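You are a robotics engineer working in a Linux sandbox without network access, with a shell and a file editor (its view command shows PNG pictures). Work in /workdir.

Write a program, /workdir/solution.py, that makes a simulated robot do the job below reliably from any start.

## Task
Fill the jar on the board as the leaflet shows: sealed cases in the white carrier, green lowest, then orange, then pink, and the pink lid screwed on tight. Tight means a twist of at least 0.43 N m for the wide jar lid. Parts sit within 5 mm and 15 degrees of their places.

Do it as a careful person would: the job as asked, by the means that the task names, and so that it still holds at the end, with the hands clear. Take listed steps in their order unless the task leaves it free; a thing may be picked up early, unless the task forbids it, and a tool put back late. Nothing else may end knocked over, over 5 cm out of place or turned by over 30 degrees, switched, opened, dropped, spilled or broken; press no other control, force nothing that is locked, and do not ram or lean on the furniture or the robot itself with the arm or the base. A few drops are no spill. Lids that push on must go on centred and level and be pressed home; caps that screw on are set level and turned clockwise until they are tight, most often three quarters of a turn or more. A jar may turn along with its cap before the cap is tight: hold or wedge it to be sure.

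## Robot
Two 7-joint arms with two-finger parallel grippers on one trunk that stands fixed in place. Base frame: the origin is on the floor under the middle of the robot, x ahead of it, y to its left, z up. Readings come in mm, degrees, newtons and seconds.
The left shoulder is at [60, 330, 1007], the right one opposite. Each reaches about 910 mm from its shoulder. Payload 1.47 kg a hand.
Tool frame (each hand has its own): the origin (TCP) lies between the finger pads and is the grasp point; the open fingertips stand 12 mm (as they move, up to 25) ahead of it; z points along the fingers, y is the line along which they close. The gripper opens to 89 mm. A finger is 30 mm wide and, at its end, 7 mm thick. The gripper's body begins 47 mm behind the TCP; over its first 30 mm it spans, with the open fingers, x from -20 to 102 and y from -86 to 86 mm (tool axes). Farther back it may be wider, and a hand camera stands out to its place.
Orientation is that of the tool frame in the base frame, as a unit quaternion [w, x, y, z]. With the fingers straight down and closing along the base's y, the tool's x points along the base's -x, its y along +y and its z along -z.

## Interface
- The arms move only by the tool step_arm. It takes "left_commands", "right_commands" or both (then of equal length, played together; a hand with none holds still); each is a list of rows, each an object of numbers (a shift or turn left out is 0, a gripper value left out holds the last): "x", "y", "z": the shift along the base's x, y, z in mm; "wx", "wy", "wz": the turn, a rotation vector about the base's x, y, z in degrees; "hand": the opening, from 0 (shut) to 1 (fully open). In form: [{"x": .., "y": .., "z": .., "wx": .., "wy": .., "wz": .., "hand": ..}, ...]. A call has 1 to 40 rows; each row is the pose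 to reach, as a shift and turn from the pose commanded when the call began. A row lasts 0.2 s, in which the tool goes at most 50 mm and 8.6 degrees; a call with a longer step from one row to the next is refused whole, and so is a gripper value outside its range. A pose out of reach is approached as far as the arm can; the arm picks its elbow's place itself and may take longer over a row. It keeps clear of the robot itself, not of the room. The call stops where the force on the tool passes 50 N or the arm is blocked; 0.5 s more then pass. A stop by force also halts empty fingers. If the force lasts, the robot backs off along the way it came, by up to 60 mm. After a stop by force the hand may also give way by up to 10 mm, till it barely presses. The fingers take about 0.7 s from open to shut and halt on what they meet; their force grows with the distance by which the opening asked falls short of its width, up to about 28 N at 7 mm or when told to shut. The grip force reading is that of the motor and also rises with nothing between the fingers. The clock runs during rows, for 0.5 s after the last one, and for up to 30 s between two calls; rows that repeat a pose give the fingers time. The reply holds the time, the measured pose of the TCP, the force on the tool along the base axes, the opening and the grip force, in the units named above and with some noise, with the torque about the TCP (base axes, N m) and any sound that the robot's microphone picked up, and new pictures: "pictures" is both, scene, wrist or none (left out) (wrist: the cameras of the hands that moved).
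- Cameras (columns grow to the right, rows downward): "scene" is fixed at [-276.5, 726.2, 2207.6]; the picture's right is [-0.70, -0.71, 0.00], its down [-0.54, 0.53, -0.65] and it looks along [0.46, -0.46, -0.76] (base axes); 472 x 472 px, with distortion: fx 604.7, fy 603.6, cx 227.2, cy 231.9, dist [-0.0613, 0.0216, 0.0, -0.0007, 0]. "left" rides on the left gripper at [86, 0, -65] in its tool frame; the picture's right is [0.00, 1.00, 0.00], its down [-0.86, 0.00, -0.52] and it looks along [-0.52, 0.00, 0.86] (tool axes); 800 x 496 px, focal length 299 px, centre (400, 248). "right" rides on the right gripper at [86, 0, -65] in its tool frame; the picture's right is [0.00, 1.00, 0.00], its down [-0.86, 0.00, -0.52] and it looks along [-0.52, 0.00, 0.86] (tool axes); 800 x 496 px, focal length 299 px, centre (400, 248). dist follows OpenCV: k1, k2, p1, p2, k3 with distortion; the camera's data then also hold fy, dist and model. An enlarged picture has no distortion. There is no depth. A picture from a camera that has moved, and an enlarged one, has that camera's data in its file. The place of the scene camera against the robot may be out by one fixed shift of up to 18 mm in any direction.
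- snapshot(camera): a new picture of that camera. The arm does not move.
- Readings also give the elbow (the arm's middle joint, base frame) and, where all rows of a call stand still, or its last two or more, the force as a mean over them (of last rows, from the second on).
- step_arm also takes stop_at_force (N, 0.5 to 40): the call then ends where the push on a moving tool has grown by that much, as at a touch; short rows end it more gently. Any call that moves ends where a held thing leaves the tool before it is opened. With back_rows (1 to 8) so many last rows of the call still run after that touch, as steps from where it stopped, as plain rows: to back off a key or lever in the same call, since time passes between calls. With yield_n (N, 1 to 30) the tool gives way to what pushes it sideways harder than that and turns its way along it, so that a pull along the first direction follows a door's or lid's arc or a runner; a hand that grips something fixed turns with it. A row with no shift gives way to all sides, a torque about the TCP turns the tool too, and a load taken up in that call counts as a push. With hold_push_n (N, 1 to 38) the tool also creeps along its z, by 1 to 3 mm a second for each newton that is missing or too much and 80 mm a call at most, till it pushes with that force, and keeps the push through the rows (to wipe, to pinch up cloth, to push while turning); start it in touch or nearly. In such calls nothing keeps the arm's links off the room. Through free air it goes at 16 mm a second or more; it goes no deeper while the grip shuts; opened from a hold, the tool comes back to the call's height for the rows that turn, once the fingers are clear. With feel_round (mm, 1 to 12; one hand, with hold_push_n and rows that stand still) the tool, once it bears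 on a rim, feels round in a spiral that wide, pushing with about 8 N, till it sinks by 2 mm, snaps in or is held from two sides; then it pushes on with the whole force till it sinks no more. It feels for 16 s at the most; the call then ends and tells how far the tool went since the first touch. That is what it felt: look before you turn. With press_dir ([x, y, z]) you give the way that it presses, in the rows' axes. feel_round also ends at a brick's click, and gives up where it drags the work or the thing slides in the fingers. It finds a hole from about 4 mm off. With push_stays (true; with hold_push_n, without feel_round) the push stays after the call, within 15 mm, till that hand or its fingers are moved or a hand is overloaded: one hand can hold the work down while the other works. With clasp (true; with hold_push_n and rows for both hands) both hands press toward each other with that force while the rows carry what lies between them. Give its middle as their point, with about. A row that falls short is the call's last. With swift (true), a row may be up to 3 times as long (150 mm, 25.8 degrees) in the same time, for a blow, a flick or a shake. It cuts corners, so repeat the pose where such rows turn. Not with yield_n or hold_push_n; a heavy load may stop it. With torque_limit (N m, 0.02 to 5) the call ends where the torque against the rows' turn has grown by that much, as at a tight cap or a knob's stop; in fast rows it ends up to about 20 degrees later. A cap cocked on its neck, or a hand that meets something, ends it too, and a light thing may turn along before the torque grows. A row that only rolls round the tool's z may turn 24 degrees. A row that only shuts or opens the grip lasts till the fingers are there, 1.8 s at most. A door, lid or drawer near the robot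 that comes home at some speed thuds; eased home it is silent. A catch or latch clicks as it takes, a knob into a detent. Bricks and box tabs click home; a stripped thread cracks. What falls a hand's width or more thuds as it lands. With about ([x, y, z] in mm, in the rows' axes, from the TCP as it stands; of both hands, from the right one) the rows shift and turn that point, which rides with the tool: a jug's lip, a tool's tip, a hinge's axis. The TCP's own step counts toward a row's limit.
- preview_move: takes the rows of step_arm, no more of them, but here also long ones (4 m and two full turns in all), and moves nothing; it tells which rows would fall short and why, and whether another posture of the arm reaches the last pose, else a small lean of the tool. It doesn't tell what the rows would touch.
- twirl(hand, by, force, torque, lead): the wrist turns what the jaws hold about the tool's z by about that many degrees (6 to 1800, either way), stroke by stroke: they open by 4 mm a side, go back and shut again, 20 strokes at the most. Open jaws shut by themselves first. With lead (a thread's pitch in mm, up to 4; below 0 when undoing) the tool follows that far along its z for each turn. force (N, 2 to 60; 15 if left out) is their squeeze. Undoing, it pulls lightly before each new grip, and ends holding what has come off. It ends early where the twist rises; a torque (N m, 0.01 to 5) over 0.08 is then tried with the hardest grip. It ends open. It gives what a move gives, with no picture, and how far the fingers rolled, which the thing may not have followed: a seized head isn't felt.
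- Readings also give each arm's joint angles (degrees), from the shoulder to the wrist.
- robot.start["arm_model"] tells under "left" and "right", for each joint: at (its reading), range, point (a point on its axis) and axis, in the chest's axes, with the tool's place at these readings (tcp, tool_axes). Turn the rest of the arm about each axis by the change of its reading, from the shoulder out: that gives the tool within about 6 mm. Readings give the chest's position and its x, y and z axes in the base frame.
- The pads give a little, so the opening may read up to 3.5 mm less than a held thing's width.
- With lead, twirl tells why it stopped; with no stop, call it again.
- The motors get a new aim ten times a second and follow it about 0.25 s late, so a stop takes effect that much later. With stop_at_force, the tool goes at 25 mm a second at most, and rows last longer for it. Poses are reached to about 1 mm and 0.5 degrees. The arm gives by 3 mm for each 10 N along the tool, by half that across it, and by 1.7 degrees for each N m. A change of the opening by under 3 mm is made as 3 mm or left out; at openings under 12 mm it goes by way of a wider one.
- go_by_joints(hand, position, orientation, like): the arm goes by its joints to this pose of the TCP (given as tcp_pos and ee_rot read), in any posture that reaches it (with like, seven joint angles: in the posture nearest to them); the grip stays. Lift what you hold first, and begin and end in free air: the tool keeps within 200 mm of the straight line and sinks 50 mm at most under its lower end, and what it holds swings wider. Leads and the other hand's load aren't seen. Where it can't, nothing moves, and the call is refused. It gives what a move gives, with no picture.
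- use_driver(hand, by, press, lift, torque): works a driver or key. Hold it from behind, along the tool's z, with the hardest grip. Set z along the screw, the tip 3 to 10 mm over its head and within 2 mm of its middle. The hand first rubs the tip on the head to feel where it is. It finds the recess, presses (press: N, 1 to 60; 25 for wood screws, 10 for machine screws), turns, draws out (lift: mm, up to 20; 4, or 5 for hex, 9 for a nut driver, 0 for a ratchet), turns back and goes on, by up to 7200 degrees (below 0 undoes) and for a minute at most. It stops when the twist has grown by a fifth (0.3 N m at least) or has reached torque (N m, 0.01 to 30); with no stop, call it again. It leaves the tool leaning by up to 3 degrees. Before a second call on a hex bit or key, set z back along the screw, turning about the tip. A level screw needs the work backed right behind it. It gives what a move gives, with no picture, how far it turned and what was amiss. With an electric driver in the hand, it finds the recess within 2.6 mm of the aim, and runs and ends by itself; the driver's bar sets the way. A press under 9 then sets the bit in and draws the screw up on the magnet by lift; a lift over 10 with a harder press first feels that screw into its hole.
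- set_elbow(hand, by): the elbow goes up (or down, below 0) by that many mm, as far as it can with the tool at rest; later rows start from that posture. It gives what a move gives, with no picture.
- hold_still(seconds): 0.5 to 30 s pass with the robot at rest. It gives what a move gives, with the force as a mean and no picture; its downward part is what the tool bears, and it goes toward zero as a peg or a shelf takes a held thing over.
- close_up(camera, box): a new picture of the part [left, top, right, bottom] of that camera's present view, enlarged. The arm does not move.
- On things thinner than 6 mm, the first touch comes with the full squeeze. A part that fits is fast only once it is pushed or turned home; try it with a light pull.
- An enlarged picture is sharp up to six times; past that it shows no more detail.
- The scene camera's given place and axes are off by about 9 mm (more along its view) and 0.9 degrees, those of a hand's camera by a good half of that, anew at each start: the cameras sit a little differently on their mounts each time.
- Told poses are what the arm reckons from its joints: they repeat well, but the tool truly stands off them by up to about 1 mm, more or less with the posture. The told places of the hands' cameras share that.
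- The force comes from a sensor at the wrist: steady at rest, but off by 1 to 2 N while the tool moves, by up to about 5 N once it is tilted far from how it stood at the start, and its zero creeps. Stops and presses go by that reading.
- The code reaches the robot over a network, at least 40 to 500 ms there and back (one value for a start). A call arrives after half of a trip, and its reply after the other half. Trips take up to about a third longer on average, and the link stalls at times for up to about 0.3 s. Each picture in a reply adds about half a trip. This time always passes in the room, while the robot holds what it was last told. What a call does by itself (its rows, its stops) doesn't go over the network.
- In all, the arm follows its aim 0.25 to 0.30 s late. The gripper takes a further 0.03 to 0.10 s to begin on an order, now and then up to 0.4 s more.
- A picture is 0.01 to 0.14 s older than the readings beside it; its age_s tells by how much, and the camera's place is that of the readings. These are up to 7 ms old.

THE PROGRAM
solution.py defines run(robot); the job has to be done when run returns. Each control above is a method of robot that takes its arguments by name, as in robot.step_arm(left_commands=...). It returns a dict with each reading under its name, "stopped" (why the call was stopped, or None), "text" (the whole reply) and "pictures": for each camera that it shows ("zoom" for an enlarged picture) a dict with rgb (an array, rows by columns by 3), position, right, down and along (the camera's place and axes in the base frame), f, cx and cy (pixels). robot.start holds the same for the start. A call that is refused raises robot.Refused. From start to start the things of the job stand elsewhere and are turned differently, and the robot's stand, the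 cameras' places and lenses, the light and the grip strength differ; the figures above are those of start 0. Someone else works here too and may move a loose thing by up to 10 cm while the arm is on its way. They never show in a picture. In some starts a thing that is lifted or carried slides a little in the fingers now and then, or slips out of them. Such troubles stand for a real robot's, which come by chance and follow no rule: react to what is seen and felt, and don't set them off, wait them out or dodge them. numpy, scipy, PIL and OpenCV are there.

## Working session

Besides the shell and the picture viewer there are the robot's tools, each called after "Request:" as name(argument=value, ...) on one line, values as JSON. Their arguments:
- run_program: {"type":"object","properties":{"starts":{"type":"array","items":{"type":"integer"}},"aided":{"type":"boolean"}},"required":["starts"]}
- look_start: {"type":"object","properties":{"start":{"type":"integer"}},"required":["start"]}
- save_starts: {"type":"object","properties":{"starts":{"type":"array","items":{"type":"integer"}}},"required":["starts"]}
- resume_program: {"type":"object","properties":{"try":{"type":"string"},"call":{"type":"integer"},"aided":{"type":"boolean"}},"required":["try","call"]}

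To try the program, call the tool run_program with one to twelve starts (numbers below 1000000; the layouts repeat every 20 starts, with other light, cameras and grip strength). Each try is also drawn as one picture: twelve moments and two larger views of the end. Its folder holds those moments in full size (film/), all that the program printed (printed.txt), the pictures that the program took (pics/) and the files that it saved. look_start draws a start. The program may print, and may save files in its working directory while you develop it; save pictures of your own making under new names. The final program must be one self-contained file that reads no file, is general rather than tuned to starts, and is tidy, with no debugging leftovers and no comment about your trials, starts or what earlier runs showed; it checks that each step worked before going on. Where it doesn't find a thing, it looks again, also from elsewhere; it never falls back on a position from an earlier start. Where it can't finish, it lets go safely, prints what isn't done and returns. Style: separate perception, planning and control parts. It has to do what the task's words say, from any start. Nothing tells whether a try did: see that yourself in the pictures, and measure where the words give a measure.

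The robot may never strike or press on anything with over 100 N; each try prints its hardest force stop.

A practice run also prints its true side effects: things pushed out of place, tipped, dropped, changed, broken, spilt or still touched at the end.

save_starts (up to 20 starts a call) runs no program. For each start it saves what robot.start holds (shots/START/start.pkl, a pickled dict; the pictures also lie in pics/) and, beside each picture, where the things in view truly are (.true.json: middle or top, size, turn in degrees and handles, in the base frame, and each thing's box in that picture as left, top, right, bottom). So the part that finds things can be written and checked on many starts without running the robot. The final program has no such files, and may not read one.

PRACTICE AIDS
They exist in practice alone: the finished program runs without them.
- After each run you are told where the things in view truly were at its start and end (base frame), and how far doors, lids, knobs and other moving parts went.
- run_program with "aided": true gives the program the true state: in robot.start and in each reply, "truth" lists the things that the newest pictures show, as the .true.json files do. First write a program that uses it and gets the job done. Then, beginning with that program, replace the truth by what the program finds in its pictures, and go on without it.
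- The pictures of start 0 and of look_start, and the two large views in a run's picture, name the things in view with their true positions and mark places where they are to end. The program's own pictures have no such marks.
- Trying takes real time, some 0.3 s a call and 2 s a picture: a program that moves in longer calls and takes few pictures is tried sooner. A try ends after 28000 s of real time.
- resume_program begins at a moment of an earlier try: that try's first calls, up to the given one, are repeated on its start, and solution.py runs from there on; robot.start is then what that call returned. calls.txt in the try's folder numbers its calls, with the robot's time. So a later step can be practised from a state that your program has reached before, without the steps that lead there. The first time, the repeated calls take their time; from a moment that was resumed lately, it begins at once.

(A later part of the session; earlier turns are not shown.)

```bash
cd /workdir; cat src/d_calib.py src/e_models.py src/f_find.py
```

```text
# =====================================================================================
# Perception: where a hand's camera truly sits
# =====================================================================================

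NOMINAL_MOUNT = Pose([86.3, 0.0, -64.8], turn([0, -31.15, 0]) @ turn([0, 0, 90]))

# Edges of a fully open finger as its camera sees them, in the tool frame: ends, points, way out.
FINGER_EDGES = (
    ((8.0, 44.7, 11.3), (-11.0, 44.7, 11.3), 12, (0, -1, 0.3)),
    ((-15.0, 44.53, 6.0), (-15.0, 44.52, -22.0), 16, (-0.3, -1, 0)),
    ((15.15, 51.85, 9.0), (15.15, 51.88, 1.6), 8, (0.3, 1, 0)),
    ((7.65, 58.4, -1.0), (7.65, 58.49, -17.5), 12, (0.3, 1, 0)),
    ((14.45, 48.0, 11.12), (14.45, 50.8, 11.12), 4, (1, 0, 1)),
)


def measure_mount(pictures):
    """The camera's pose in the tool frame, from the outline of the open fingers in its pictures."""
    views = [View(picture, NOMINAL_MOUNT) for picture in pictures]
    outline = joined(line(np.multiply(a, mirror), np.multiply(b, mirror), count, np.multiply(out, mirror), BRIGHTER)
                     for mirror in ((1, 1, 1), (1, -1, 1)) for a, b, count, out in FINGER_EDGES)
    normals = project_outline(views[0], Pose(), outline)[1]
    shift = np.zeros(3)
    for across, along, step, gap in ((18, 40, 1.5, 4), (2, 3, 0.5, 2)):
        shifts = shift + grid(span(across, step), span(across, step), span(along, 1.5 * step)) @ NOMINAL_MOUNT.R.T
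        pixels = views[0].project(outline.points + shifts[:, None])
        score = 0
        for view in views:
            grey = cv2.GaussianBlur(view.log.mean(2), (0, 0), 1.0)
            rise = sample(grey, pixels + gap * normals) - sample(grey, pixels - gap * normals)
            score = score + np.clip(rise, -0.7, 0.7).mean(1)
        shift = shifts[np.argmax(score)]
    fit = fit_outline(views, lambda view, pose: outline, Pose(shift), [6, 6, 8, 1.2, 1.2, 1.2],
                      [1.5, 1.0, 0.7, 0.5], faint=0.15, tolerance=0.2)
    return Fit(fit.pose.inverse() * NOMINAL_MOUNT, fit.support)
# =====================================================================================
# Perception: how the parts look
# =====================================================================================

# Colour as (log red/green, log blue/green), less that of the board in the same light.
CHROMA = {"green": (-1.1, -0.3), "orange": (0.52, -0.72), "pink": (0.68, 0.6),
          "lid": (0.12, 0.35), "white": (-0.17, 0.27)}
TO_CHROMA = np.array([[1.0, -1.0, 0.0], [0.0, -1.0, 1.0]])


def away_from(colour):
    """The change of log colour at the edge of a thing of this colour, whatever the shade."""
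    return -unit(np.array(CHROMA[colour]) @ TO_CHROMA)


def silhouette(solid, view, pose, spacing, contrast):
    pixels = view.project(pose.apply(solid.corners))
    ring = cv2.convexHull(pixels.astype(np.float32), returnPoints=False)[:, 0]
    ring = np.r_[ring, ring[:1]]
    run = np.r_[0, np.cumsum(np.linalg.norm(np.diff(pixels[ring], axis=0), axis=1))]
    middle = solid.corners.mean(0)
    count = int(np.clip(run[-1] / (spacing * view.scale(pose.apply(middle))), 4, 200))
    at = (np.arange(count) + 0.5) * run[-1] / count
    k = np.clip(np.searchsorted(run, at) - 1, 0, len(ring) - 2)
    a, b = solid.corners[ring[k]], solid.corners[ring[k + 1]]
    points = a + (b - a) * ((at - run[k]) / (run[k + 1] - run[k] + 1e-9))[:, None]
    return Outline(points, unit(b - a), unit(points - middle), np.ones((count, 1)) * contrast)


def polygon(corners, count, contrast=ANY):
    """The sides of a flat polygon, short of its corners."""
    corners = np.asarray(corners, float)
    return joined(line(a + 0.15 * (b - a), b - 0.15 * (b - a), count, unit((a + b) / 2 - corners.mean(0)), contrast)
                  for a, b in zip(corners, np.roll(corners, 1, axis=0)))


@dataclass
class Model:
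    """The look of a part: (solid, spacing, contrast) bodies and (outline, facing) marks on them."""
    bodies: list
    marks: list = field(default_factory=list)
    faint: float = 0.04
    load: list = field(default_factory=list)  # poses of the cases that it carries

    def fit(self, views, pose, freedom, reaches=(2.5, 1.8, 1.2, 0.8)):
        blur = 1.0 / views[0].scale(pose.p)
        return fit_outline(views, self.outline, pose, freedom, reaches, self.faint, max(0.4, 0.65 * blur))

    def outline(self, view, pose):
        """The edges that the view should show."""
        eye = pose.local(view.camera.p)
        pieces = [silhouette(solid, view, pose, spacing, contrast) for solid, spacing, contrast in self.bodies]
        pieces += [mark[(unit(eye - mark.points) * facing).sum(1) > 0.25] for mark, facing in self.marks]
        outline = joined(pieces)
        if len(self.bodies) > 1:
            for solid, _, _ in self.bodies:
                outline = outline[~solid.hides(outline.points, eye, -0.3)]
        return outline[view.behind((CASE_BODY, pose * case) for case in self.load).sees(pose.apply(outline.points))]


SEAL_TOP = np.array([[5.9, -5.1, 9.1], [15.5, -5.1, 9.1], [15.5, 5.1, 9.1], [5.9, 5.1, 9.1]])
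SEAL_SIDE = np.array([[17.2, -5.1, -5.8], [17.2, -5.1, 6.7], [17.2, 5.1, 6.7], [17.2, 5.1, -5.8]])


def case_model(colour):
    off_seal = unit(-away_from(colour) - 0.6 * BRIGHTER)
    return Model([(CASE_BODY, 2.0, away_from(colour))],
                 [(polygon(SEAL_TOP, 5, off_seal), UP), (polygon(SEAL_SIDE, 3, off_seal), heading(0))], faint=0.06)


OFF_WHITE = unit(away_from("white") - 0.35 * BRIGHTER)
CARRIER_MODEL = Model(
    [(CARRIER_DISC, 5.0, OFF_WHITE), (CARRIER_POST, 4.0, ANY), (CARRIER_KNOB, 2.0, ANY)]
    + [(pin, 4.0, OFF_WHITE) for pin in CARRIER_PINS],
    [(polygon(CARRIER_POST.corners[3:], 5), UP)], faint=0.025)
LID_MODEL = Model([(LID_CAP, 4.0, away_from("lid"))])
MODELS = {"carrier": CARRIER_MODEL, "lid": LID_MODEL, **{colour: case_model(colour) for colour in LAYERS}}

BOARD_EDGES = polygon([[BOARD_X[i], BOARD_Y[j], 0] for i, j in ((0, 0), (1, 0), (1, 1), (0, 1))], 24,
                      unit([0.4, 0.4, -0.8]))
JAR_MODEL = Model([(JAR_FOOT, 5.0, away_from("white"))] + [(chock, 3.0, BRIGHTER) for chock in CHOCKS])


def jar_outline(view, pose):
    """Foot, chocks and those stretches of the rim that the thread does not cross."""
    eye = unit(pose.local(view.camera.p)[:2])
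    outer = circle(JAR_MOUTH + 2, JAR_HEIGHT, 90, away_from("white"))
    inner = circle(JAR_MOUTH, JAR_HEIGHT, 90, -away_from("white"))
    rim = outer[outer.outward[:, :2] @ eye < -0.1] + inner[inner.outward[:, :2] @ eye > 0.7]
    return Model(JAR_MODEL.bodies, [(rim, UP)]).outline(view, pose)
# =====================================================================================
# Perception: finding the parts
# =====================================================================================


def hidden(view, points):
    """Which points lie outside the picture or behind the hand."""
    flat = points.reshape(-1, 3)
    out = ~view.shows(view.project(flat))
    for solid, where in view.screens:
        pixels = view.project(where.apply(solid.corners))
        mask = np.zeros(view.rgb.shape[:2], np.uint8)
        cv2.fillConvexPoly(mask, cv2.convexHull(np.clip(pixels, -1e4, 1e4).astype(np.int32)), 1)
        out |= sample(cv2.dilate(mask, np.ones((5, 5))), view.project(flat)) > 0
    return out.reshape(points.shape[:-1])


def sweep(views, outline, z, xs, ys):
    """How well a flat outline at height z matches the pictures at each place of a grid."""
    step = xs[1] - xs[0]
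    cells = np.round(outline.points[:, :2] / step).astype(int)
    pad = np.abs(cells).max(0)
    gx, gy = (np.arange(-p, len(a) + p) * step + a[0] for a, p in zip((xs, ys), pad))
    plane = grid(gx, gy, [z]).reshape(len(gx), len(gy), 3)
    normals = outline.tangents[:, 1::-1] * [1, -1]
    normals = normals * np.sign((normals * outline.outward[:, :2]).sum(1))[:, None]
    score = np.zeros((len(xs), len(ys)), np.float32)
    for view in views:
        top = cv2.GaussianBlur(sample(view.log, view.project(plane)), (0, 0), 0.8)
        seen = ndimage.binary_erosion(~hidden(view, plane), iterations=2)
        slopes = np.concatenate(np.gradient(top, axis=(0, 1)), axis=2) * seen[..., None]
        for (i, j), normal, contrast in zip(cells + pad, normals, outline.contrast):
            direction = np.outer(normal, contrast).ravel().astype(np.float32)
            score += np.tanh(slopes[i:i + len(xs), j:j + len(ys)] @ direction / 0.025)
    return score / (len(cells) * len(views))


def peaks(score, xs, ys, count, apart):
    size = int(apart / (xs[1] - xs[0]))
    spots = np.argwhere(score == ndimage.maximum_filter(score, size))
    spots = sorted(spots, key=lambda ij: -score[tuple(ij)])[:count]
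    return [(score[i, j], xs[i], ys[j]) for i, j in spots]


def find_board(views, heights=np.arange(737.0, 790.0, 8.0)):
    """The board's frame, from its edges, the chocks and the jar's foot."""
    chocks = joined(polygon(chock.corners[[1, 3, 7, 5]], 3, BRIGHTER) for chock in CHOCKS)
    pattern = BOARD_EDGES + chocks + polygon(JAR_FOOT.corners[8:], 3, away_from("white"))
    xs, ys = np.arange(300.0, 850.0, 4.0), np.arange(-300.0, 300.0, 4.0)
    _, x, y, z = max(peaks(sweep(views, pattern, z, xs, ys), xs, ys, 1, 40)[0] + (z,) for z in heights)
    return fit_outline(views, lambda view, pose: BOARD_EDGES + JAR_MODEL.outline(view, pose),
                       Pose([x, y, z]), [10, 10, 10, 0, 0, 3], [8, 6, 4, 3, 2], tolerance=1.2)


def fit_jar(views, pose, freedom=(3, 3, 2, 0, 0, 1)):
    return fit_outline(views, jar_outline, pose, freedom, [3, 2, 1.2, 0.8], faint=0.03, tolerance=0.5)


def chroma(view):
    return view.log @ TO_CHROMA.T.astype(np.float32) - view.board_chroma.astype(np.float32)


def board_chroma(view, board):
    """The colour of the bare board as this camera sees it."""
    points = board.apply(grid(np.arange(*BOARD_X, 6.0), np.arange(*BOARD_Y, 6.0), [0]))
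    return np.median(sample(view.log, view.project(points[~hidden(view, points)])), axis=0) @ TO_CHROMA.T


def colour_mask(view, colour):
    u, v = np.moveaxis(cv2.GaussianBlur(chroma(view), (0, 0), 0.7), 2, 0)
    tint = u + 0.4 * v  # the same in warm and in cool light
    return {"green": tint < -0.5,
            "orange": (u > 0.27) & (v < 0.1 - 0.6 * u) & (u > -0.4 * v),
            "pink": (tint > 0.5) & (v > 0.15),
            "lid": (tint > 0.13) & (tint < 0.45) & (v > 0.1 + 0.3 * u)}[colour]


def blobs(view, colour, z, areas):
    """Convex hulls of the patches of a colour whose size (mm², at height z) lies within `areas`."""
    size = max(1, int(1.5 * view.scale(view.on_level(view.size / 2, z)))) | 1
    mask = cv2.morphologyEx(colour_mask(view, colour).astype(np.uint8), cv2.MORPH_OPEN, np.ones((size, size)))
    mask = cv2.morphologyEx(mask, cv2.MORPH_CLOSE, np.ones((size + 2, size + 2)))
    found = []
    for contour in cv2.findContours(mask, cv2.RETR_EXTERNAL, cv2.CHAIN_APPROX_SIMPLE)[0]:
        hull = cv2.convexHull(contour)[:, 0].astype(float)
        middle = view.on_level((hull.min(0) + hull.max(0)) / 2, z)
        slant = view.camera.local(middle)[2] / np.linalg.norm(middle - view.camera.p)
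        if areas[0] < cv2.contourArea(hull.astype(np.float32)) * slant / view.scale(middle) ** 2 < areas[1]:
            found.append((hull, middle))
    return found


def leanings(tilts):
    """Turns that lean the z axis by each of the tilts, toward all sides."""
    return np.array([turn(tilt * heading(side)) for tilt in tilts
                     for side in np.linspace(0, 360, max(1, round(26 * np.sin(np.radians(tilt)))), endpoint=False)])


CASE_TURNS = np.array([lean @ turn([0, 0, yaw]) for lean in leanings([0, 13, 26, 40, 90, 154, 167, 180])
                       for yaw in range(0, 360, 10)])
LID_TURNS = leanings([0, 6, 12, 18])


def match_hull(view, hull, middle, solid, turns):
    """For each turn of a solid, where it best fills a patch's hull, and by how much (mm) it misses."""
    ray = unit(middle - view.camera.p)
    across = unit(np.cross(view.camera.R[:, 1], ray))
    axes = np.c_[across, np.cross(ray, across), ray]
    ways = heading(np.arange(0, 360, 15.0))[:, :2]
    seen = view.rays(hull) @ axes
    reach = (seen[:, :2] / seen[:, 2:] @ ways.T).max(0) + 0.5 / view.f
    distance = np.linalg.norm(middle - view.camera.p)
    corners = (solid.corners @ turns.transpose(0, 2, 1) @ axes).astype(np.float32)
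    model = (corners[..., :2] / (distance + corners[..., 2:]) @ ways.T.astype(np.float32)).max(1)
    design = np.concatenate([np.broadcast_to(ways, model.shape + (2,)), model[..., None]], axis=2)
    normal = design.transpose(0, 2, 1)
    answer = np.linalg.solve(normal @ design, (normal @ reach)[..., None])
    miss = np.sqrt((((design @ answer)[..., 0] - reach) ** 2).mean(1)) * distance
    answer = answer[..., 0]
    places = view.camera.p + np.c_[answer[:, :2], np.ones(len(turns))] @ axes.T * distance / answer[:, 2:]
    return places, miss


def seal_match(view, colour, places, turns):
    """For each pose of a case: paleness where its seals would be, less that beside them."""
    paleness = np.clip(1 - chroma(view) @ np.float32(CHROMA[colour]) / np.sum(np.square(CHROMA[colour])), 0, 1)
    score = np.zeros(len(turns))
    for corners, facing in ((SEAL_TOP, UP), (SEAL_SIDE, heading(0))):
        middle = corners.mean(0)
        on = middle + 0.6 * (np.r_[corners, [middle]] - middle)
        beside = np.concatenate([middle + 0.3 * (corners - middle) + [0, side, 0] for side in (-8, 8)])
        values = sample(paleness, view.project(places[:, None] + np.r_[on, beside] @ turns.transpose(0, 2, 1)))
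        shown = (unit(view.camera.p - places) * (turns @ facing)).sum(1)
        score += (values[:, :len(on)].mean(1) - values[:, len(on):].mean(1) - 0.25) * np.clip(2 * shown - 0.2, 0, 1)
    return score


def find_cases(view, colour, z, wanted, ledge, turns=CASE_TURNS):
    """The cases of a colour in one picture.

    `wanted` picks the patches by their place, and `ledge` tells where a case has something to lean on.
    """
    tilts = np.degrees(np.arccos(np.clip(turns[:, 2, 2], -1, 1)))
    found = []
    for hull, middle in blobs(view, colour, z, (450, 2300)):
        if not wanted(middle) or not view.shows(hull).all():
            continue
        places, miss = match_hull(view, hull, middle, CASE_BODY, turns)
        cost = miss - 1.5 * seal_match(view, colour, places, turns)
        fits = []
        for low, high in ((-1, 1), (1, 45), (1, 45), (45, 135), (135, 181)):
            costs = np.where((tilts > low) & (tilts < high), cost, np.inf)
            best = np.argmin(costs)
            if np.isfinite(costs[best]):
                sway = 3 if high == 1 else 12
                fits.append(MODELS[colour].fit([view], Pose(places[best], turns[best]), (4, 4, 6, sway, sway, 10)))
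                cost[(turns * turns[best]).sum((1, 2)) > 1 + 2 * np.cos(np.radians(12))] = np.inf

        def merit(fit):
            askew = abs(wrap(fit.pose.tilt, 90)) > 8
            return (fit.support + 0.35 * sealed(view, colour, fit.pose) - 0.05 * (fit.pose.tilt > 45)
                    - askew * (0.02 if ledge(fit.pose.p) else 0.15))

        found.append(max(fits, key=merit))
    return found


def sealed(view, colour, pose):
    return seal_match(view, colour, pose.p[None], pose.R[None])[0]


def edge_score(view, outline, pose, reach=1.0):
    """Share of an outline that has an edge of the picture close by."""
    pixels, normals = project_outline(view, pose, outline)
    scale = view.scale(pose.p)
    strength = find_edges(view, pixels, normals, outline.contrast, max(reach * scale, 1.0), max(scale, 1.0))[1]
    return float(np.mean(view.shows(pixels) * strength / (strength + 0.04))) if len(outline) else 0.0


def find_carrier(views, model, z, xs, ys, wanted):
    """The upright carrier, by its disc and then its pins and post."""
    disc = circle(50.5, 0, 48, OFF_WHITE)
    disc_model = Model(model.bodies[:1])
    fits = [Fit(Pose(), 0.0)]
    spots = [(x, y) for _, x, y in peaks(sweep(views, disc, z + 3, xs, ys), xs, ys, 8, 40) if wanted([x, y, z])]
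    for x, y in spots[:3]:
        place = fit_outline(views, disc_model.outline, Pose([x, y, z]), [4, 4, 4, 0, 0, 0], [4, 3, 2],
                            faint=0.04, tolerance=1.0).pose.p
        pose = max((Pose.level(place, yaw) for yaw in range(0, 120, 3)),
                   key=lambda at: sum(edge_score(view, model.outline(view, at), at) for view in views))
        fits.append(model.fit(views, pose, (4, 4, 3, 0, 0, 5)))
    return max(fits, key=lambda fit: fit.support)


def find_lid(view, z, wanted):
    """The lid, lying on or near the height z."""
    fits = [Fit(Pose(), 0.0)]
    for hull, middle in blobs(view, "lid", z + LID_SKIRT, (5000, 18000)):
        if wanted(middle):
            places, miss = match_hull(view, hull, middle - LID_SKIRT * UP, LID_CAP, LID_TURNS)
            best = np.argmin(miss)
            for pose in (Pose(places[best], LID_TURNS[best]), Pose(middle - LID_SKIRT * UP)):
                fits.append(LID_MODEL.fit([view], pose, (10, 10, 8, 6, 6, 0), (8, 5, 3, 2, 1.2, 0.8)))
    return max(fits, key=lambda fit: fit.support)


def find_carrier_in_jar(view, model):
    """The carrier on the jar's floor; the view is one in the board's frame."""
    return max((model.fit([view], CARRIER_SEATS[0] * Pose.level([0, 0, 0], yaw), (4, 4, 0.7, 0, 0, 5),
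                          (6, 4, 2.5, 1.8, 1.2, 0.8)) for yaw in range(-60, 60, 10)), key=lambda fit: fit.support)


def find_lid_on_jar(view):
    """The lid on the jar's neck; the view is one in the board's frame."""
    return max((LID_MODEL.fit([view], Pose(LID_LOOSE * UP), (spread, spread, 5, spread + 1, spread + 1, 0), reaches)
                for spread, reaches in ((3, (5, 3, 2, 1.2, 0.8)), (10, (16, 10, 6, 4, 2, 1.2, 0.8)))),
               key=lambda fit: fit.support)


def cover(view, colour, pose):
    """The share of a case's top, if it had this pose, that has the colour in the picture."""
    top = pose.apply(grid(span(12, 2), span(12, 2), [CASE_HEIGHT / 2]))
    pixels = view.project(top[view.sees(top)])
    return sample(colour_mask(view, colour).astype(np.float32), pixels).mean() if len(pixels) else 0.0


def find_seated(view, colour, seat):
    """The case on or near a seat of the carrier."""
    starts = [Pose.level([0, 0, 0], yaw) for yaw in span(30, 10)] + [Pose([-1.5, y, 0]) for y in (-5, 5)]
    return max((MODELS[colour].fit([view], seat * start, (3, 3, 1, 3, 3, 6), (4, 2.5, 1.8, 1.2, 0.8))
                for start in starts), key=lambda fit: fit.support)
```

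```bash
cd /workdir; cat src/g_scene.py src/h_reach.py src/i_plan.py
```

```text
# =====================================================================================
# Perception: what lies where
# =====================================================================================

SURE = 0.4  # the support from which a fit is believed
# How far off its place, in mm and degrees, a part may be: by the task, as measured, and once set right.
ALLOWED, SEATED, SET_RIGHT = (5.0, 15.0), (4.2, 12.5), (3.0, 9.0)
UPRIGHT_TURNS = CASE_TURNS[CASE_TURNS[:, 2, 2] > 0.5]


@dataclass(eq=False)
class Thing:
    kind: str  # "carrier", "lid" or the colour of a case
    pose: Pose

    @property
    def name(self):
        return self.kind + " case" * (self.kind in LAYERS)

    @property
    def part(self):
        return PARTS[self.kind]

    @property
    def middle(self):
        return self.pose.apply(self.part.middle * UP)

    @property
    def solids(self):
        return [(solid, self.pose) for solid in self.part.solids]


class Scene:
    """The board, the things that lie about and those that are in and on the jar."""

    def __init__(self):
        self.board = None
        self.loose = []
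        self.carrier = None  # while it is in the jar
        self.lid = None      # while it is on the jar
        self.packed = {}     # (layer, bay) -> fit of the case, in the carrier's frame
        self.margin = 35.0   # how far off the board things are looked for

    def missing(self, kind):
        """How many things of a kind have yet to go into the jar or onto it."""
        if kind in LAYERS:
            return len(BAYS) - sum(LAYERS[layer] == kind for layer, _ in self.packed)
        return int(getattr(self, kind) is None)

    def full(self):
        return not any(map(self.missing, LAYERS))

    def lying(self, kind):
        return [thing for thing in self.loose if thing.kind == kind]

    def forget(self, thing):
        self.loose = [other for other in self.loose if other is not thing]

    def model(self, kind):
        if kind == "carrier":
            return replace(CARRIER_MODEL, load=[fit.pose for fit in self.packed.values()])
        return MODELS[kind]

    def seat(self, layer, bay):
        return self.carrier.pose * case_seat(layer, bay)

    def carrier_seat(self, pose):
        """That place of the carrier in the jar which is nearest to a pose."""
        return min((self.board * seat for seat in CARRIER_SEATS), key=lambda seat: abs(wrap(seat.yaw - pose.yaw)))

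    def crooked(self, limits, shift=Pose()):
        """The places, as (layer, bay), whose cases are not seen to be this near to their seats."""
        return [place for place, fit in self.packed.items()
                if fit.support < SURE or not (shift * fit.pose).near(case_seat(*place), *limits)]

    def off_centre(self):
        """Whether the carrier stands so far off its place that it or a case in it comes near the limits."""
        shift = self.carrier_seat(self.carrier.pose).inverse() * self.carrier.pose
        return not shift.near(Pose(), 2.5, 5) or (not shift.near(Pose(), 0.8, 2) and bool(self.crooked(SEATED, shift)))

    def off_board(self, points):
        """How far points lie outside the board's edges, seen from above."""
        local = self.board.local(points)[..., :2]
        return np.maximum([BOARD_X[0], BOARD_Y[0]] - local, local - [BOARD_X[1], BOARD_Y[1]]).max(-1)

    def rested(self, thing, eye):
        """The pose slid along the line of sight till the thing lies on the board or the table."""
        pose = thing.pose.levelled() if thing.pose.tilt < (5 if thing.kind == "lid" else 12) else thing.pose
        ray = (pose.p - eye) / (pose.p - eye)[2]
        for _ in range(2):
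            points = pose.apply(thing.part.solids[0].corners)
            on_board = self.off_board(points) < (-6 if pose.tilt > 1 else -0.3 * thing.part.radius)
            pose = pose.shifted(ray * (self.board.p[2] - BOARD_THICKNESS * ~on_board - points[:, 2]).max())
        return pose

    def spot(self, view, kind, within):
        """Fits of the loose things of a kind that a picture shows no farther off than `within`."""
        z, eye = self.board.p[2], view.camera.p

        def wanted(point):
            point = np.asarray(point)
            ring = point + 0.5 * PARTS[kind].radius * heading(np.arange(0, 360, 45.0))
            return (self.off_board(point) < self.margin and np.linalg.norm((point - eye)[:2]) < within
                    and not JAR_BODY.hides(self.board.local([point]), self.board.local(eye), 0)[0]
                    and not hidden(view, ring).any())

        if kind == "carrier":
            xs, ys = (np.arange(low - self.margin, high + self.margin, 3.0) + origin
                      for (low, high), origin in zip((BOARD_X, BOARD_Y), self.board.p))
            return [find_carrier([view], self.model(kind), z, xs, ys, wanted)]
        if kind == "lid":
            return [find_lid(view, z, wanted)]
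        close = view.scale(view.on_level(view.size / 2, z)) > 1.05
        return find_cases(view, kind, z + CASE_HEIGHT / 2, wanted, lambda point: -4 < self.off_board(point) < 25,
                          CASE_TURNS if close else UPRIGHT_TURNS)

    def update(self, view, within=np.inf, kinds=PARTS):
        """Take in a picture: what it shows replaces what was known of the same things."""
        for kind in filter(self.missing, kinds):
            fits = sorted(self.spot(view, kind, within), key=lambda fit: -fit.support)
            seen = [Thing(kind, fit.pose) for fit in fits if fit.support > SURE]
            for thing in seen:
                thing.pose = self.rested(thing, view.camera.p)
            unseen = [old for old in self.lying(kind)
                      if all(np.linalg.norm(old.pose.p - new.pose.p) > old.part.radius for new in seen)]
            self.loose = [thing for thing in self.loose if thing.kind != kind] + (seen + unseen)[:self.missing(kind)]

    def read_bays(self, view, carrier, layer):
        """Take in which bays of the carrier hold a case of this layer, and how each lies."""
        colour = LAYERS[layer]
        view = view.behind(carrier.solids).within(carrier.pose)
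        seats = {bay: case_seat(layer, bay) for bay in BAYS if cover(view, colour, case_seat(layer, bay)) > 0.2}
        self.packed = {place: fit for place, fit in self.packed.items() if place[0] != layer}
        for bay, seat in seats.items():
            neighbours = [(CASE_BODY, other) for other in seats.values() if other is not seat]
            self.packed[layer, bay] = find_seated(view.behind(neighbours), colour, seat)

    def read_jar(self, view, layer):
        """Take in what is on the jar, or else what is in it."""
        view_of_jar = view.within(self.board)
        if self.full():
            fit = find_lid_on_jar(view_of_jar)
            self.lid = Thing("lid", self.board * fit.pose) if fit.support > 0.35 else None
        if self.lid is None:
            fit = find_carrier_in_jar(view_of_jar, self.model("carrier"))
            self.carrier = Thing("carrier", self.board * fit.pose) if fit.support > 0.35 else None
            if self.carrier:
                self.read_bays(view, self.carrier, layer)
# =====================================================================================
# Planning: what an arm can reach
# =====================================================================================


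class Chain:
    """The kinematics of one arm, with its elbow kept up."""

    SEED = np.array([30.0, 0, 0, 110, 0, 60, 0])
    SPARE = np.array([6.0, 6, 6, 6, 6, 6, 12])  # kept from the joints' limits

    def __init__(self, model, chest):
        self.at = np.array(model["at"], float)
        self.range = np.array(model["range"], float)
        self.points = chest.apply(model["point"])
        self.axes = unit(model["axis"]) @ chest.R.T
        self.tool = chest * Pose(model["tcp"], Rotation.from_matrix(np.transpose(model["tool_axes"])).as_matrix())
        self.shoulder = self.points[1]
        self.stretch = np.linalg.norm(np.diff(self.points[[1, 3, 5]], axis=0), axis=1).sum() - 12
        self.wrist = self.tool.local(self.points[5])

    def forward(self, joints):
        """The tool's pose, and a point on each joint's axis and that axis."""
        frame, points, axes = Pose(), [], []
        for point, axis, R in zip(self.points, self.axes, turn(self.axes * (joints - self.at)[:, None])):
            points.append(frame.apply(point))
            axes.append(frame.R @ axis)
            frame = frame * Pose(point - R @ point, R)
        return frame * self.tool, np.array(points), np.array(axes)

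    def solve(self, pose):
        """Joint angles that reach a pose with something to spare, or None."""
        shoulder = pose.local(self.shoulder)
        nearest = np.hypot(np.hypot(*shoulder[:2]) - np.hypot(*self.wrist[:2]), shoulder[2] - self.wrist[2])
        if nearest > self.stretch:
            return None
        joints = self.SEED.copy()
        for _ in range(30):
            tool, points, axes = self.forward(joints)
            step = tool.step_to(pose)
            error = np.r_[step[:3] / 300, np.radians(step[3:]), -np.radians(joints[2])]
            if np.abs(error).max() < 3e-4:
                joints[6] = wrap(joints[6])
                inside = np.all((joints > self.range[:, 0] + self.SPARE) & (joints < self.range[:, 1] - self.SPARE))
                return joints if inside and np.linalg.norm(points[5] - self.shoulder) < self.stretch else None
            jacobian = np.vstack([np.cross(axes, tool.p - points).T / 300, axes.T, np.eye(7)[2]])
            change = np.linalg.solve(jacobian.T @ jacobian + 1e-4 * np.eye(7), jacobian.T @ error)
            joints += np.degrees(change) * min(1.0, 0.4 / np.abs(change[:6]).max())
        return None

    def leaned_in(self, pose, pivot, most):
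        """The pose, leaned about a pivot toward the shoulder no more than is needed to reach it, or None."""
        axis = unit(np.cross(UP, self.shoulder - pivot))
        for lean in np.arange(0, most + 1, 2.0):
            R = turn(lean * axis)
            leaned = Pose(pivot + R @ (pose.p - pivot), R @ pose.R)
            if self.solve(leaned) is not None:
                return leaned
        return None
# =====================================================================================
# Planning: grips and moves
# =====================================================================================

SIDES = {"left": 1, "right": -1}
STAND_OFF = 30.0      # from where the fingers go straight at a thing
HOVER = 165.0         # height of the TCP over the board in travel
RELEASE = 76.0        # lowest height of the TCP over a bay: below it the fingers' links meet the jar's rim
GRIP_INSET = 4.0      # the fingers hold a case this far behind its middle, to pass the carrier's pins

# The fittings of the workplace, in the board's frame: leaflet stand, stock jar, tray and wall.
KEEP_OUT = [Solid(np.r_[grid((85, 300), (-550, -122), [-11]), grid((182, 300), (-550, -122), [257])]),
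            spindle([(46, -11), (46, 122)], 16, (168, -58, 0)),
            box((88, 215), (268, 445), (-11, 7)),
            box((-600, 600), (-900, -540), (-11, 900))]


def grip_at(part, tip, camera_side, pitch=0.0):
    """The tool in a part's frame: fingertips at `tip`, pitched about the line along which they close."""
    R = turn([0, 0, camera_side + 180]) @ DOWN @ turn([0, pitch, 0])
    return Pose(tip, R).backed(fingertip(part.width))


def overhang(part, grip):
    """How far a held part reaches beyond the TCP."""
    return grip.local(part.wires)[:, 2].max()


def slant(tool):
    """The angle between the fingers and straight down."""
    return 180.0 - tool.tilt


# Grips with which a case can go into a bay, best first, and those that only serve to lay it better.
BAY_GRIPS = [grip_at(CASE, [-GRIP_INSET, 0, CASE_HEIGHT / 2 - depth], side, pitch)
             for pitch in (0, 5, -5) for side in (0, 180) for depth in (10, 7)]
CASE_GRIPS = [grip_at(CASE, [0, 0, 0], side, pitch).backed(back)
              for back in (1, 4, 7) for side in range(0, 360, 90) for pitch in range(-180, 180, 15)]
CASE_SIDEWAYS = [turn(90 * heading(side)) for side in range(0, 360, 90)]
KNOB_GRIPS = {kind: [grip_at(PARTS[kind], height * UP, side) for side in range(0, 360, 15)]
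              for kind, height in (("carrier", CARRIER_HEIGHT - 17), ("lid", LID_SKIRT + 7))}
# The tool with its nearly shut fingertips on the top of a case, to turn it where it can't be gripped.
PRESS_OPENING = 12.5
PRESSES = [Pose(CASE_HEIGHT / 2 * UP, turn([0, 0, side]) @ DOWN).backed(fingertip(PRESS_OPENING)) for side in (180, 0)]


@dataclass
class Move:
    """An arm takes a thing with a grip and brings it to a pose."""
    arm: str
    thing: Thing
    grip: Pose
    goal: Pose
    bay: int = None


@functools.lru_cache(maxsize=None)
def hand_wires(opening):
    return np.concatenate([solid.wires() for solid in finger_solids(opening)] + [solid.wires(10) for solid in HAND_BODY])


class Planner:
    def __init__(self, scene, chains):
        self.scene, self.chains = scene, chains
        self.failed = []  # (arm, pose of the tool) that could not be reached in spite of the plan
        self.columns = [(spindle([(65, -400), (65, 60)], 12), Pose(chain.shoulder)) for chain in chains.values()]

    def clear(self, tools, points, margin, but=None):
        """Whether points that ride with the tool keep clear of everything in all these poses."""
        obstacles = [(solid, self.scene.board) for solid in [TABLE, BOARD_SLAB, JAR_BODY] + CHOCKS + KEEP_OUT]
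        things = [thing for thing in self.scene.loose + [self.scene.lid] if thing and thing is not but]
        obstacles += self.columns + [pair for thing in things for pair in thing.solids]
        cloud = np.concatenate([tool.apply(points) for tool in tools])
        return not any(solid.touches(where.local(cloud), margin) for solid, where in obstacles)

    def raised(self, arm, tool, hang=0.0, most_lean=14):
        """The tool so high that what hangs this far below it passes over the jar, or None."""
        tool = tool.at_height(self.scene.board.p[2] + max(HOVER, JAR_HEIGHT + 18 + hang))
        return self.chains[arm].leaned_in(tool, tool.backed(-hang).p, most_lean)

    def hover(self, arm, part, grip, pose, most_lean=14):
        """The upright tool over a part's pose, high enough to carry the part over the jar, or None."""
        tool = pose * grip
        upright = Pose(tool.backed(-fingertip(part.width)).p, Pose(R=tool.R @ DOWN).levelled().R @ DOWN)
        return self.raised(arm, upright, overhang(part, grip), most_lean)

    def reaches(self, arm, tool, hover):
        """Whether the arm reaches both poses without unwinding its wrist between them."""
        if hover is None:
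            return False
        low, high = self.chains[arm].solve(tool), self.chains[arm].solve(hover)
        return low is not None and abs(low[6] - high[6]) < 90

    def has_room(self, thing, tool, margin):
        """Whether the open fingers can go straight at a thing till the tool has this pose."""
        return self.clear(tool.backed(STAND_OFF).way_to(tool, 3), hand_wires(thing.part.opening), margin, but=thing)

    def can_take(self, arm, thing, grip, pose, margin=2.5):
        """Whether the arm can take the thing from this pose with this grip, or leave it there."""
        tool = pose * grip
        if slant(tool) > 62 or any(name == arm and tool.near(other, 30, 20) for name, other in self.failed):
            return False
        if not self.has_room(thing, tool, margin):
            return False
        hover = self.hover(arm, thing.part, grip, pose)
        points = np.r_[hand_wires(thing.part.opening), grip.local(thing.part.wires)]
        return (self.reaches(arm, tool, hover)
                and self.clear([hover] + hover.way_to(tool.backed(STAND_OFF), 5), points, margin, but=thing))

    def over_mouth(self, arm, part, grip, seat):
        """The tool when the part is just above the jar's rim, straight over its seat."""
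        bottom = self.scene.board.p[2] + JAR_HEIGHT + 5
        above = seat.at_height(bottom - part.wires[:, 2].min())
        return self.chains[arm].leaned_in(above * grip, above.at_height(bottom).p, 6) or above * grip

    def in_bay(self, grip, seat):
        """The tool when it lets a case go: at its seat, or as near as the jar's mouth allows."""
        tool = seat.shifted(0.7 * UP) * grip
        return tool.at_height(max(tool.p[2], self.scene.board.p[2] + RELEASE))

    def can_fill(self, arm, grip, seat):
        return self.reaches(arm, self.in_bay(grip, seat), self.hover(arm, CASE, grip, seat, 10))

    def suits_bay(self, grip):
        """Whether a case that is held like this can go in without the fingers meeting the carrier."""
        tip = grip.backed(-fingertip(CASE_WIDTH)).p
        return slant(grip) < 8 and abs(tip[0] + GRIP_INSET + 0.5) < 3 and tip[2] < CASE_HEIGHT / 2 - 3.5

    def packing(self, cases, poses, bays, arms, layer):
        """A move that takes one of the cases from its pose straight into one of the bays, or None."""
        fills = functools.lru_cache(None)(lambda arm, grip, bay: self.can_fill(arm, grip, self.scene.seat(layer, bay)))
        for grips, margin in ((BAY_GRIPS[:4], 5.0), (BAY_GRIPS, 2.5)):
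            for arm, grip, (case, pose) in itertools.product(arms, grips, zip(cases, poses)):
                open_bays = [bay for bay in bays if fills(arm, grip, bay)]
                if open_bays and self.can_take(arm, case, grip, pose, margin):
                    return Move(arm, case, grip, self.scene.seat(layer, open_bays[0]), open_bays[0])
        return None

    def free_spots(self, thing):
        """Places on the board with room round them for the thing, those in front of the jar first."""
        room = thing.part.footprint + 12
        spots = grid(np.arange(BOARD_X[0] + room, BOARD_X[1] - room, 20), span(BOARD_Y[1] - room - 10, 20), [0])
        disc = grid(span(room, 6), span(room, 6), [6])
        disc = disc[np.linalg.norm(disc[:, :2], axis=1) <= room]
        for spot in sorted(spots, key=lambda spot: np.linalg.norm(spot - [-140, 0, 0])):
            place = self.scene.board.apply(spot)
            if np.linalg.norm(spot) > JAR_RADIUS + 65 and self.clear([Pose(place)], disc, 3, but=thing):
                yield place

    def rests(self, arm, thing, grip, turns, spots=4):
        """Poses on free spots of the board in which the arm can leave the thing, turned by one of the turns."""
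        for place in itertools.islice(self.free_spots(thing), spots):
            for R, yaw in itertools.product(turns, range(0, 360, 30)):
                pose = Pose(place, turn([0, 0, yaw]) @ R)
                pose = pose.shifted(-(thing.part.solids[0].corners @ R.T)[:, 2].min() * UP)
                if self.can_take(arm, thing, grip, pose):
                    yield pose

    def relaying(self, case, pose, bays, arms, layer):
        """A move that lays a case so that it can be packed, or on its side if it lies on its top, or None."""
        upturned = pose.tilt > 125
        turns = CASE_SIDEWAYS if upturned else [np.eye(3)]
        worst = {grip: max(slant(pose * grip), min(slant(Pose(R=R) * grip) for R in turns)) for grip in CASE_GRIPS}
        for grip, arm in itertools.product(sorted(CASE_GRIPS, key=lambda grip: round(worst[grip] / 10)), arms):
            if worst[grip] < 62 and self.can_take(arm, case, grip, pose):
                onward = self.relaying if upturned else lambda *args: self.packing([args[0]], [args[1]], *args[2:])
                for rest in self.rests(arm, case, grip, turns):
                    if onward(case, rest, bays, arms, layer):
                        return Move(arm, case, grip, rest)
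        return None

    def case_move(self, cases, layer, arms):
        bays = [bay for bay in BAYS if (layer, bay) not in self.scene.packed]
        move = self.packing(cases, [case.pose for case in cases], bays, arms, layer)
        for case in cases:
            move = move or self.relaying(case, case.pose, bays, arms, layer)
        return move

    def knob_grips(self, thing, arms):
        """Arms, grips on a thing's knob and leans allowed over the jar, the best first."""
        for most_lean, arm in itertools.product((0, 6), arms):
            homeward = unit((self.chains[arm].shoulder - thing.pose.p) * [1, 1, 0])
            for grip in sorted(KNOB_GRIPS[thing.kind], key=lambda grip: -(thing.pose * grip).R[:, 0] @ homeward):
                yield arm, grip, most_lean

    def knob_move(self, thing, goals, arms):
        """A move that brings the loose carrier or lid to one of the goals at the jar, or None."""
        for arm, grip, most_lean in self.knob_grips(thing, arms):
            if self.can_take(arm, thing, grip, thing.pose, 4.0):
                for goal in sorted(goals, key=lambda goal: abs(wrap(goal.yaw - thing.pose.yaw))):
                    if self.reaches(arm, goal * grip, self.hover(arm, thing.part, grip, goal, most_lean)):
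                        return Move(arm, thing, grip, goal)
        return None

    def holds(self, thing, arms):
        """Moves that take the carrier or the lid where it is at the jar, and leave it there."""
        for arm, grip, most_lean in self.knob_grips(thing, arms):
            if self.reaches(arm, thing.pose * grip, self.hover(arm, thing.part, grip, thing.pose, most_lean)):
                yield Move(arm, thing, grip, thing.pose)

    def unpacking(self, places, arms):
        """A move that stands the carrier on the board so that the cases in these places can be set right, or None."""
        for move in itertools.islice(self.holds(self.scene.carrier, arms), 12):
            for rest in self.rests(move.arm, move.thing, move.grip, [np.eye(3)]):
                if all(self.pressing(move.thing, rest, place, arms) for place in places):
                    return replace(move, goal=rest)
        return None

    def pressing(self, carrier, pose, place, arms):
        """An arm, and the tool's poses over a crooked case, on it and when it has been set right; or None."""
        seat, lying = case_seat(*place), self.scene.packed[place].pose
        error = wrap(lying.yaw - seat.yaw)
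        for arm, press in itertools.product(arms, PRESSES):
            start = pose * Pose.level(lying.at_height(seat.p[2]).p, seat.yaw + error / 2) * press
            end = pose * Pose.level(seat.p, seat.yaw - error / 2) * press
            hover = self.raised(arm, start, most_lean=0)
            if (self.reaches(arm, start, hover) and self.reaches(arm, end, hover)
                    and self.clear([start, end] + start.way_to(hover, 4), hand_wires(13), 3.0, but=carrier)):
                return arm, hover, start, end
        return None

    def route(self, arm, joints, goal, points):
        """Poses with their joint angles by which the arm gets to a goal through free air, or None."""
        chain = self.chains[arm]
        start, end = chain.forward(joints)[0], chain.solve(goal)
        if end is None:
            return None

        def free(a, b):
            return self.clear([chain.forward(a + (b - a) * t)[0] for t in np.linspace(0, 1, 25)[1:-1]], points, 5.0)

        if free(joints, end):
            return [(goal, end)]
        for back, rise in ((60, 40), (120, 100), (200, 200)):
            middle = chain.solve(goal.shifted((start.p - goal.p) / 2 + [-back, 0, rise]))
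            if middle is not None:
                for roll in ((joints[6] + end[6]) / 2, joints[6], end[6]):
                    via = np.r_[middle[:6], roll]
                    if free(joints, via) and free(via, end):
                        return [(chain.forward(via)[0], via), (goal, end)]
        return None
```

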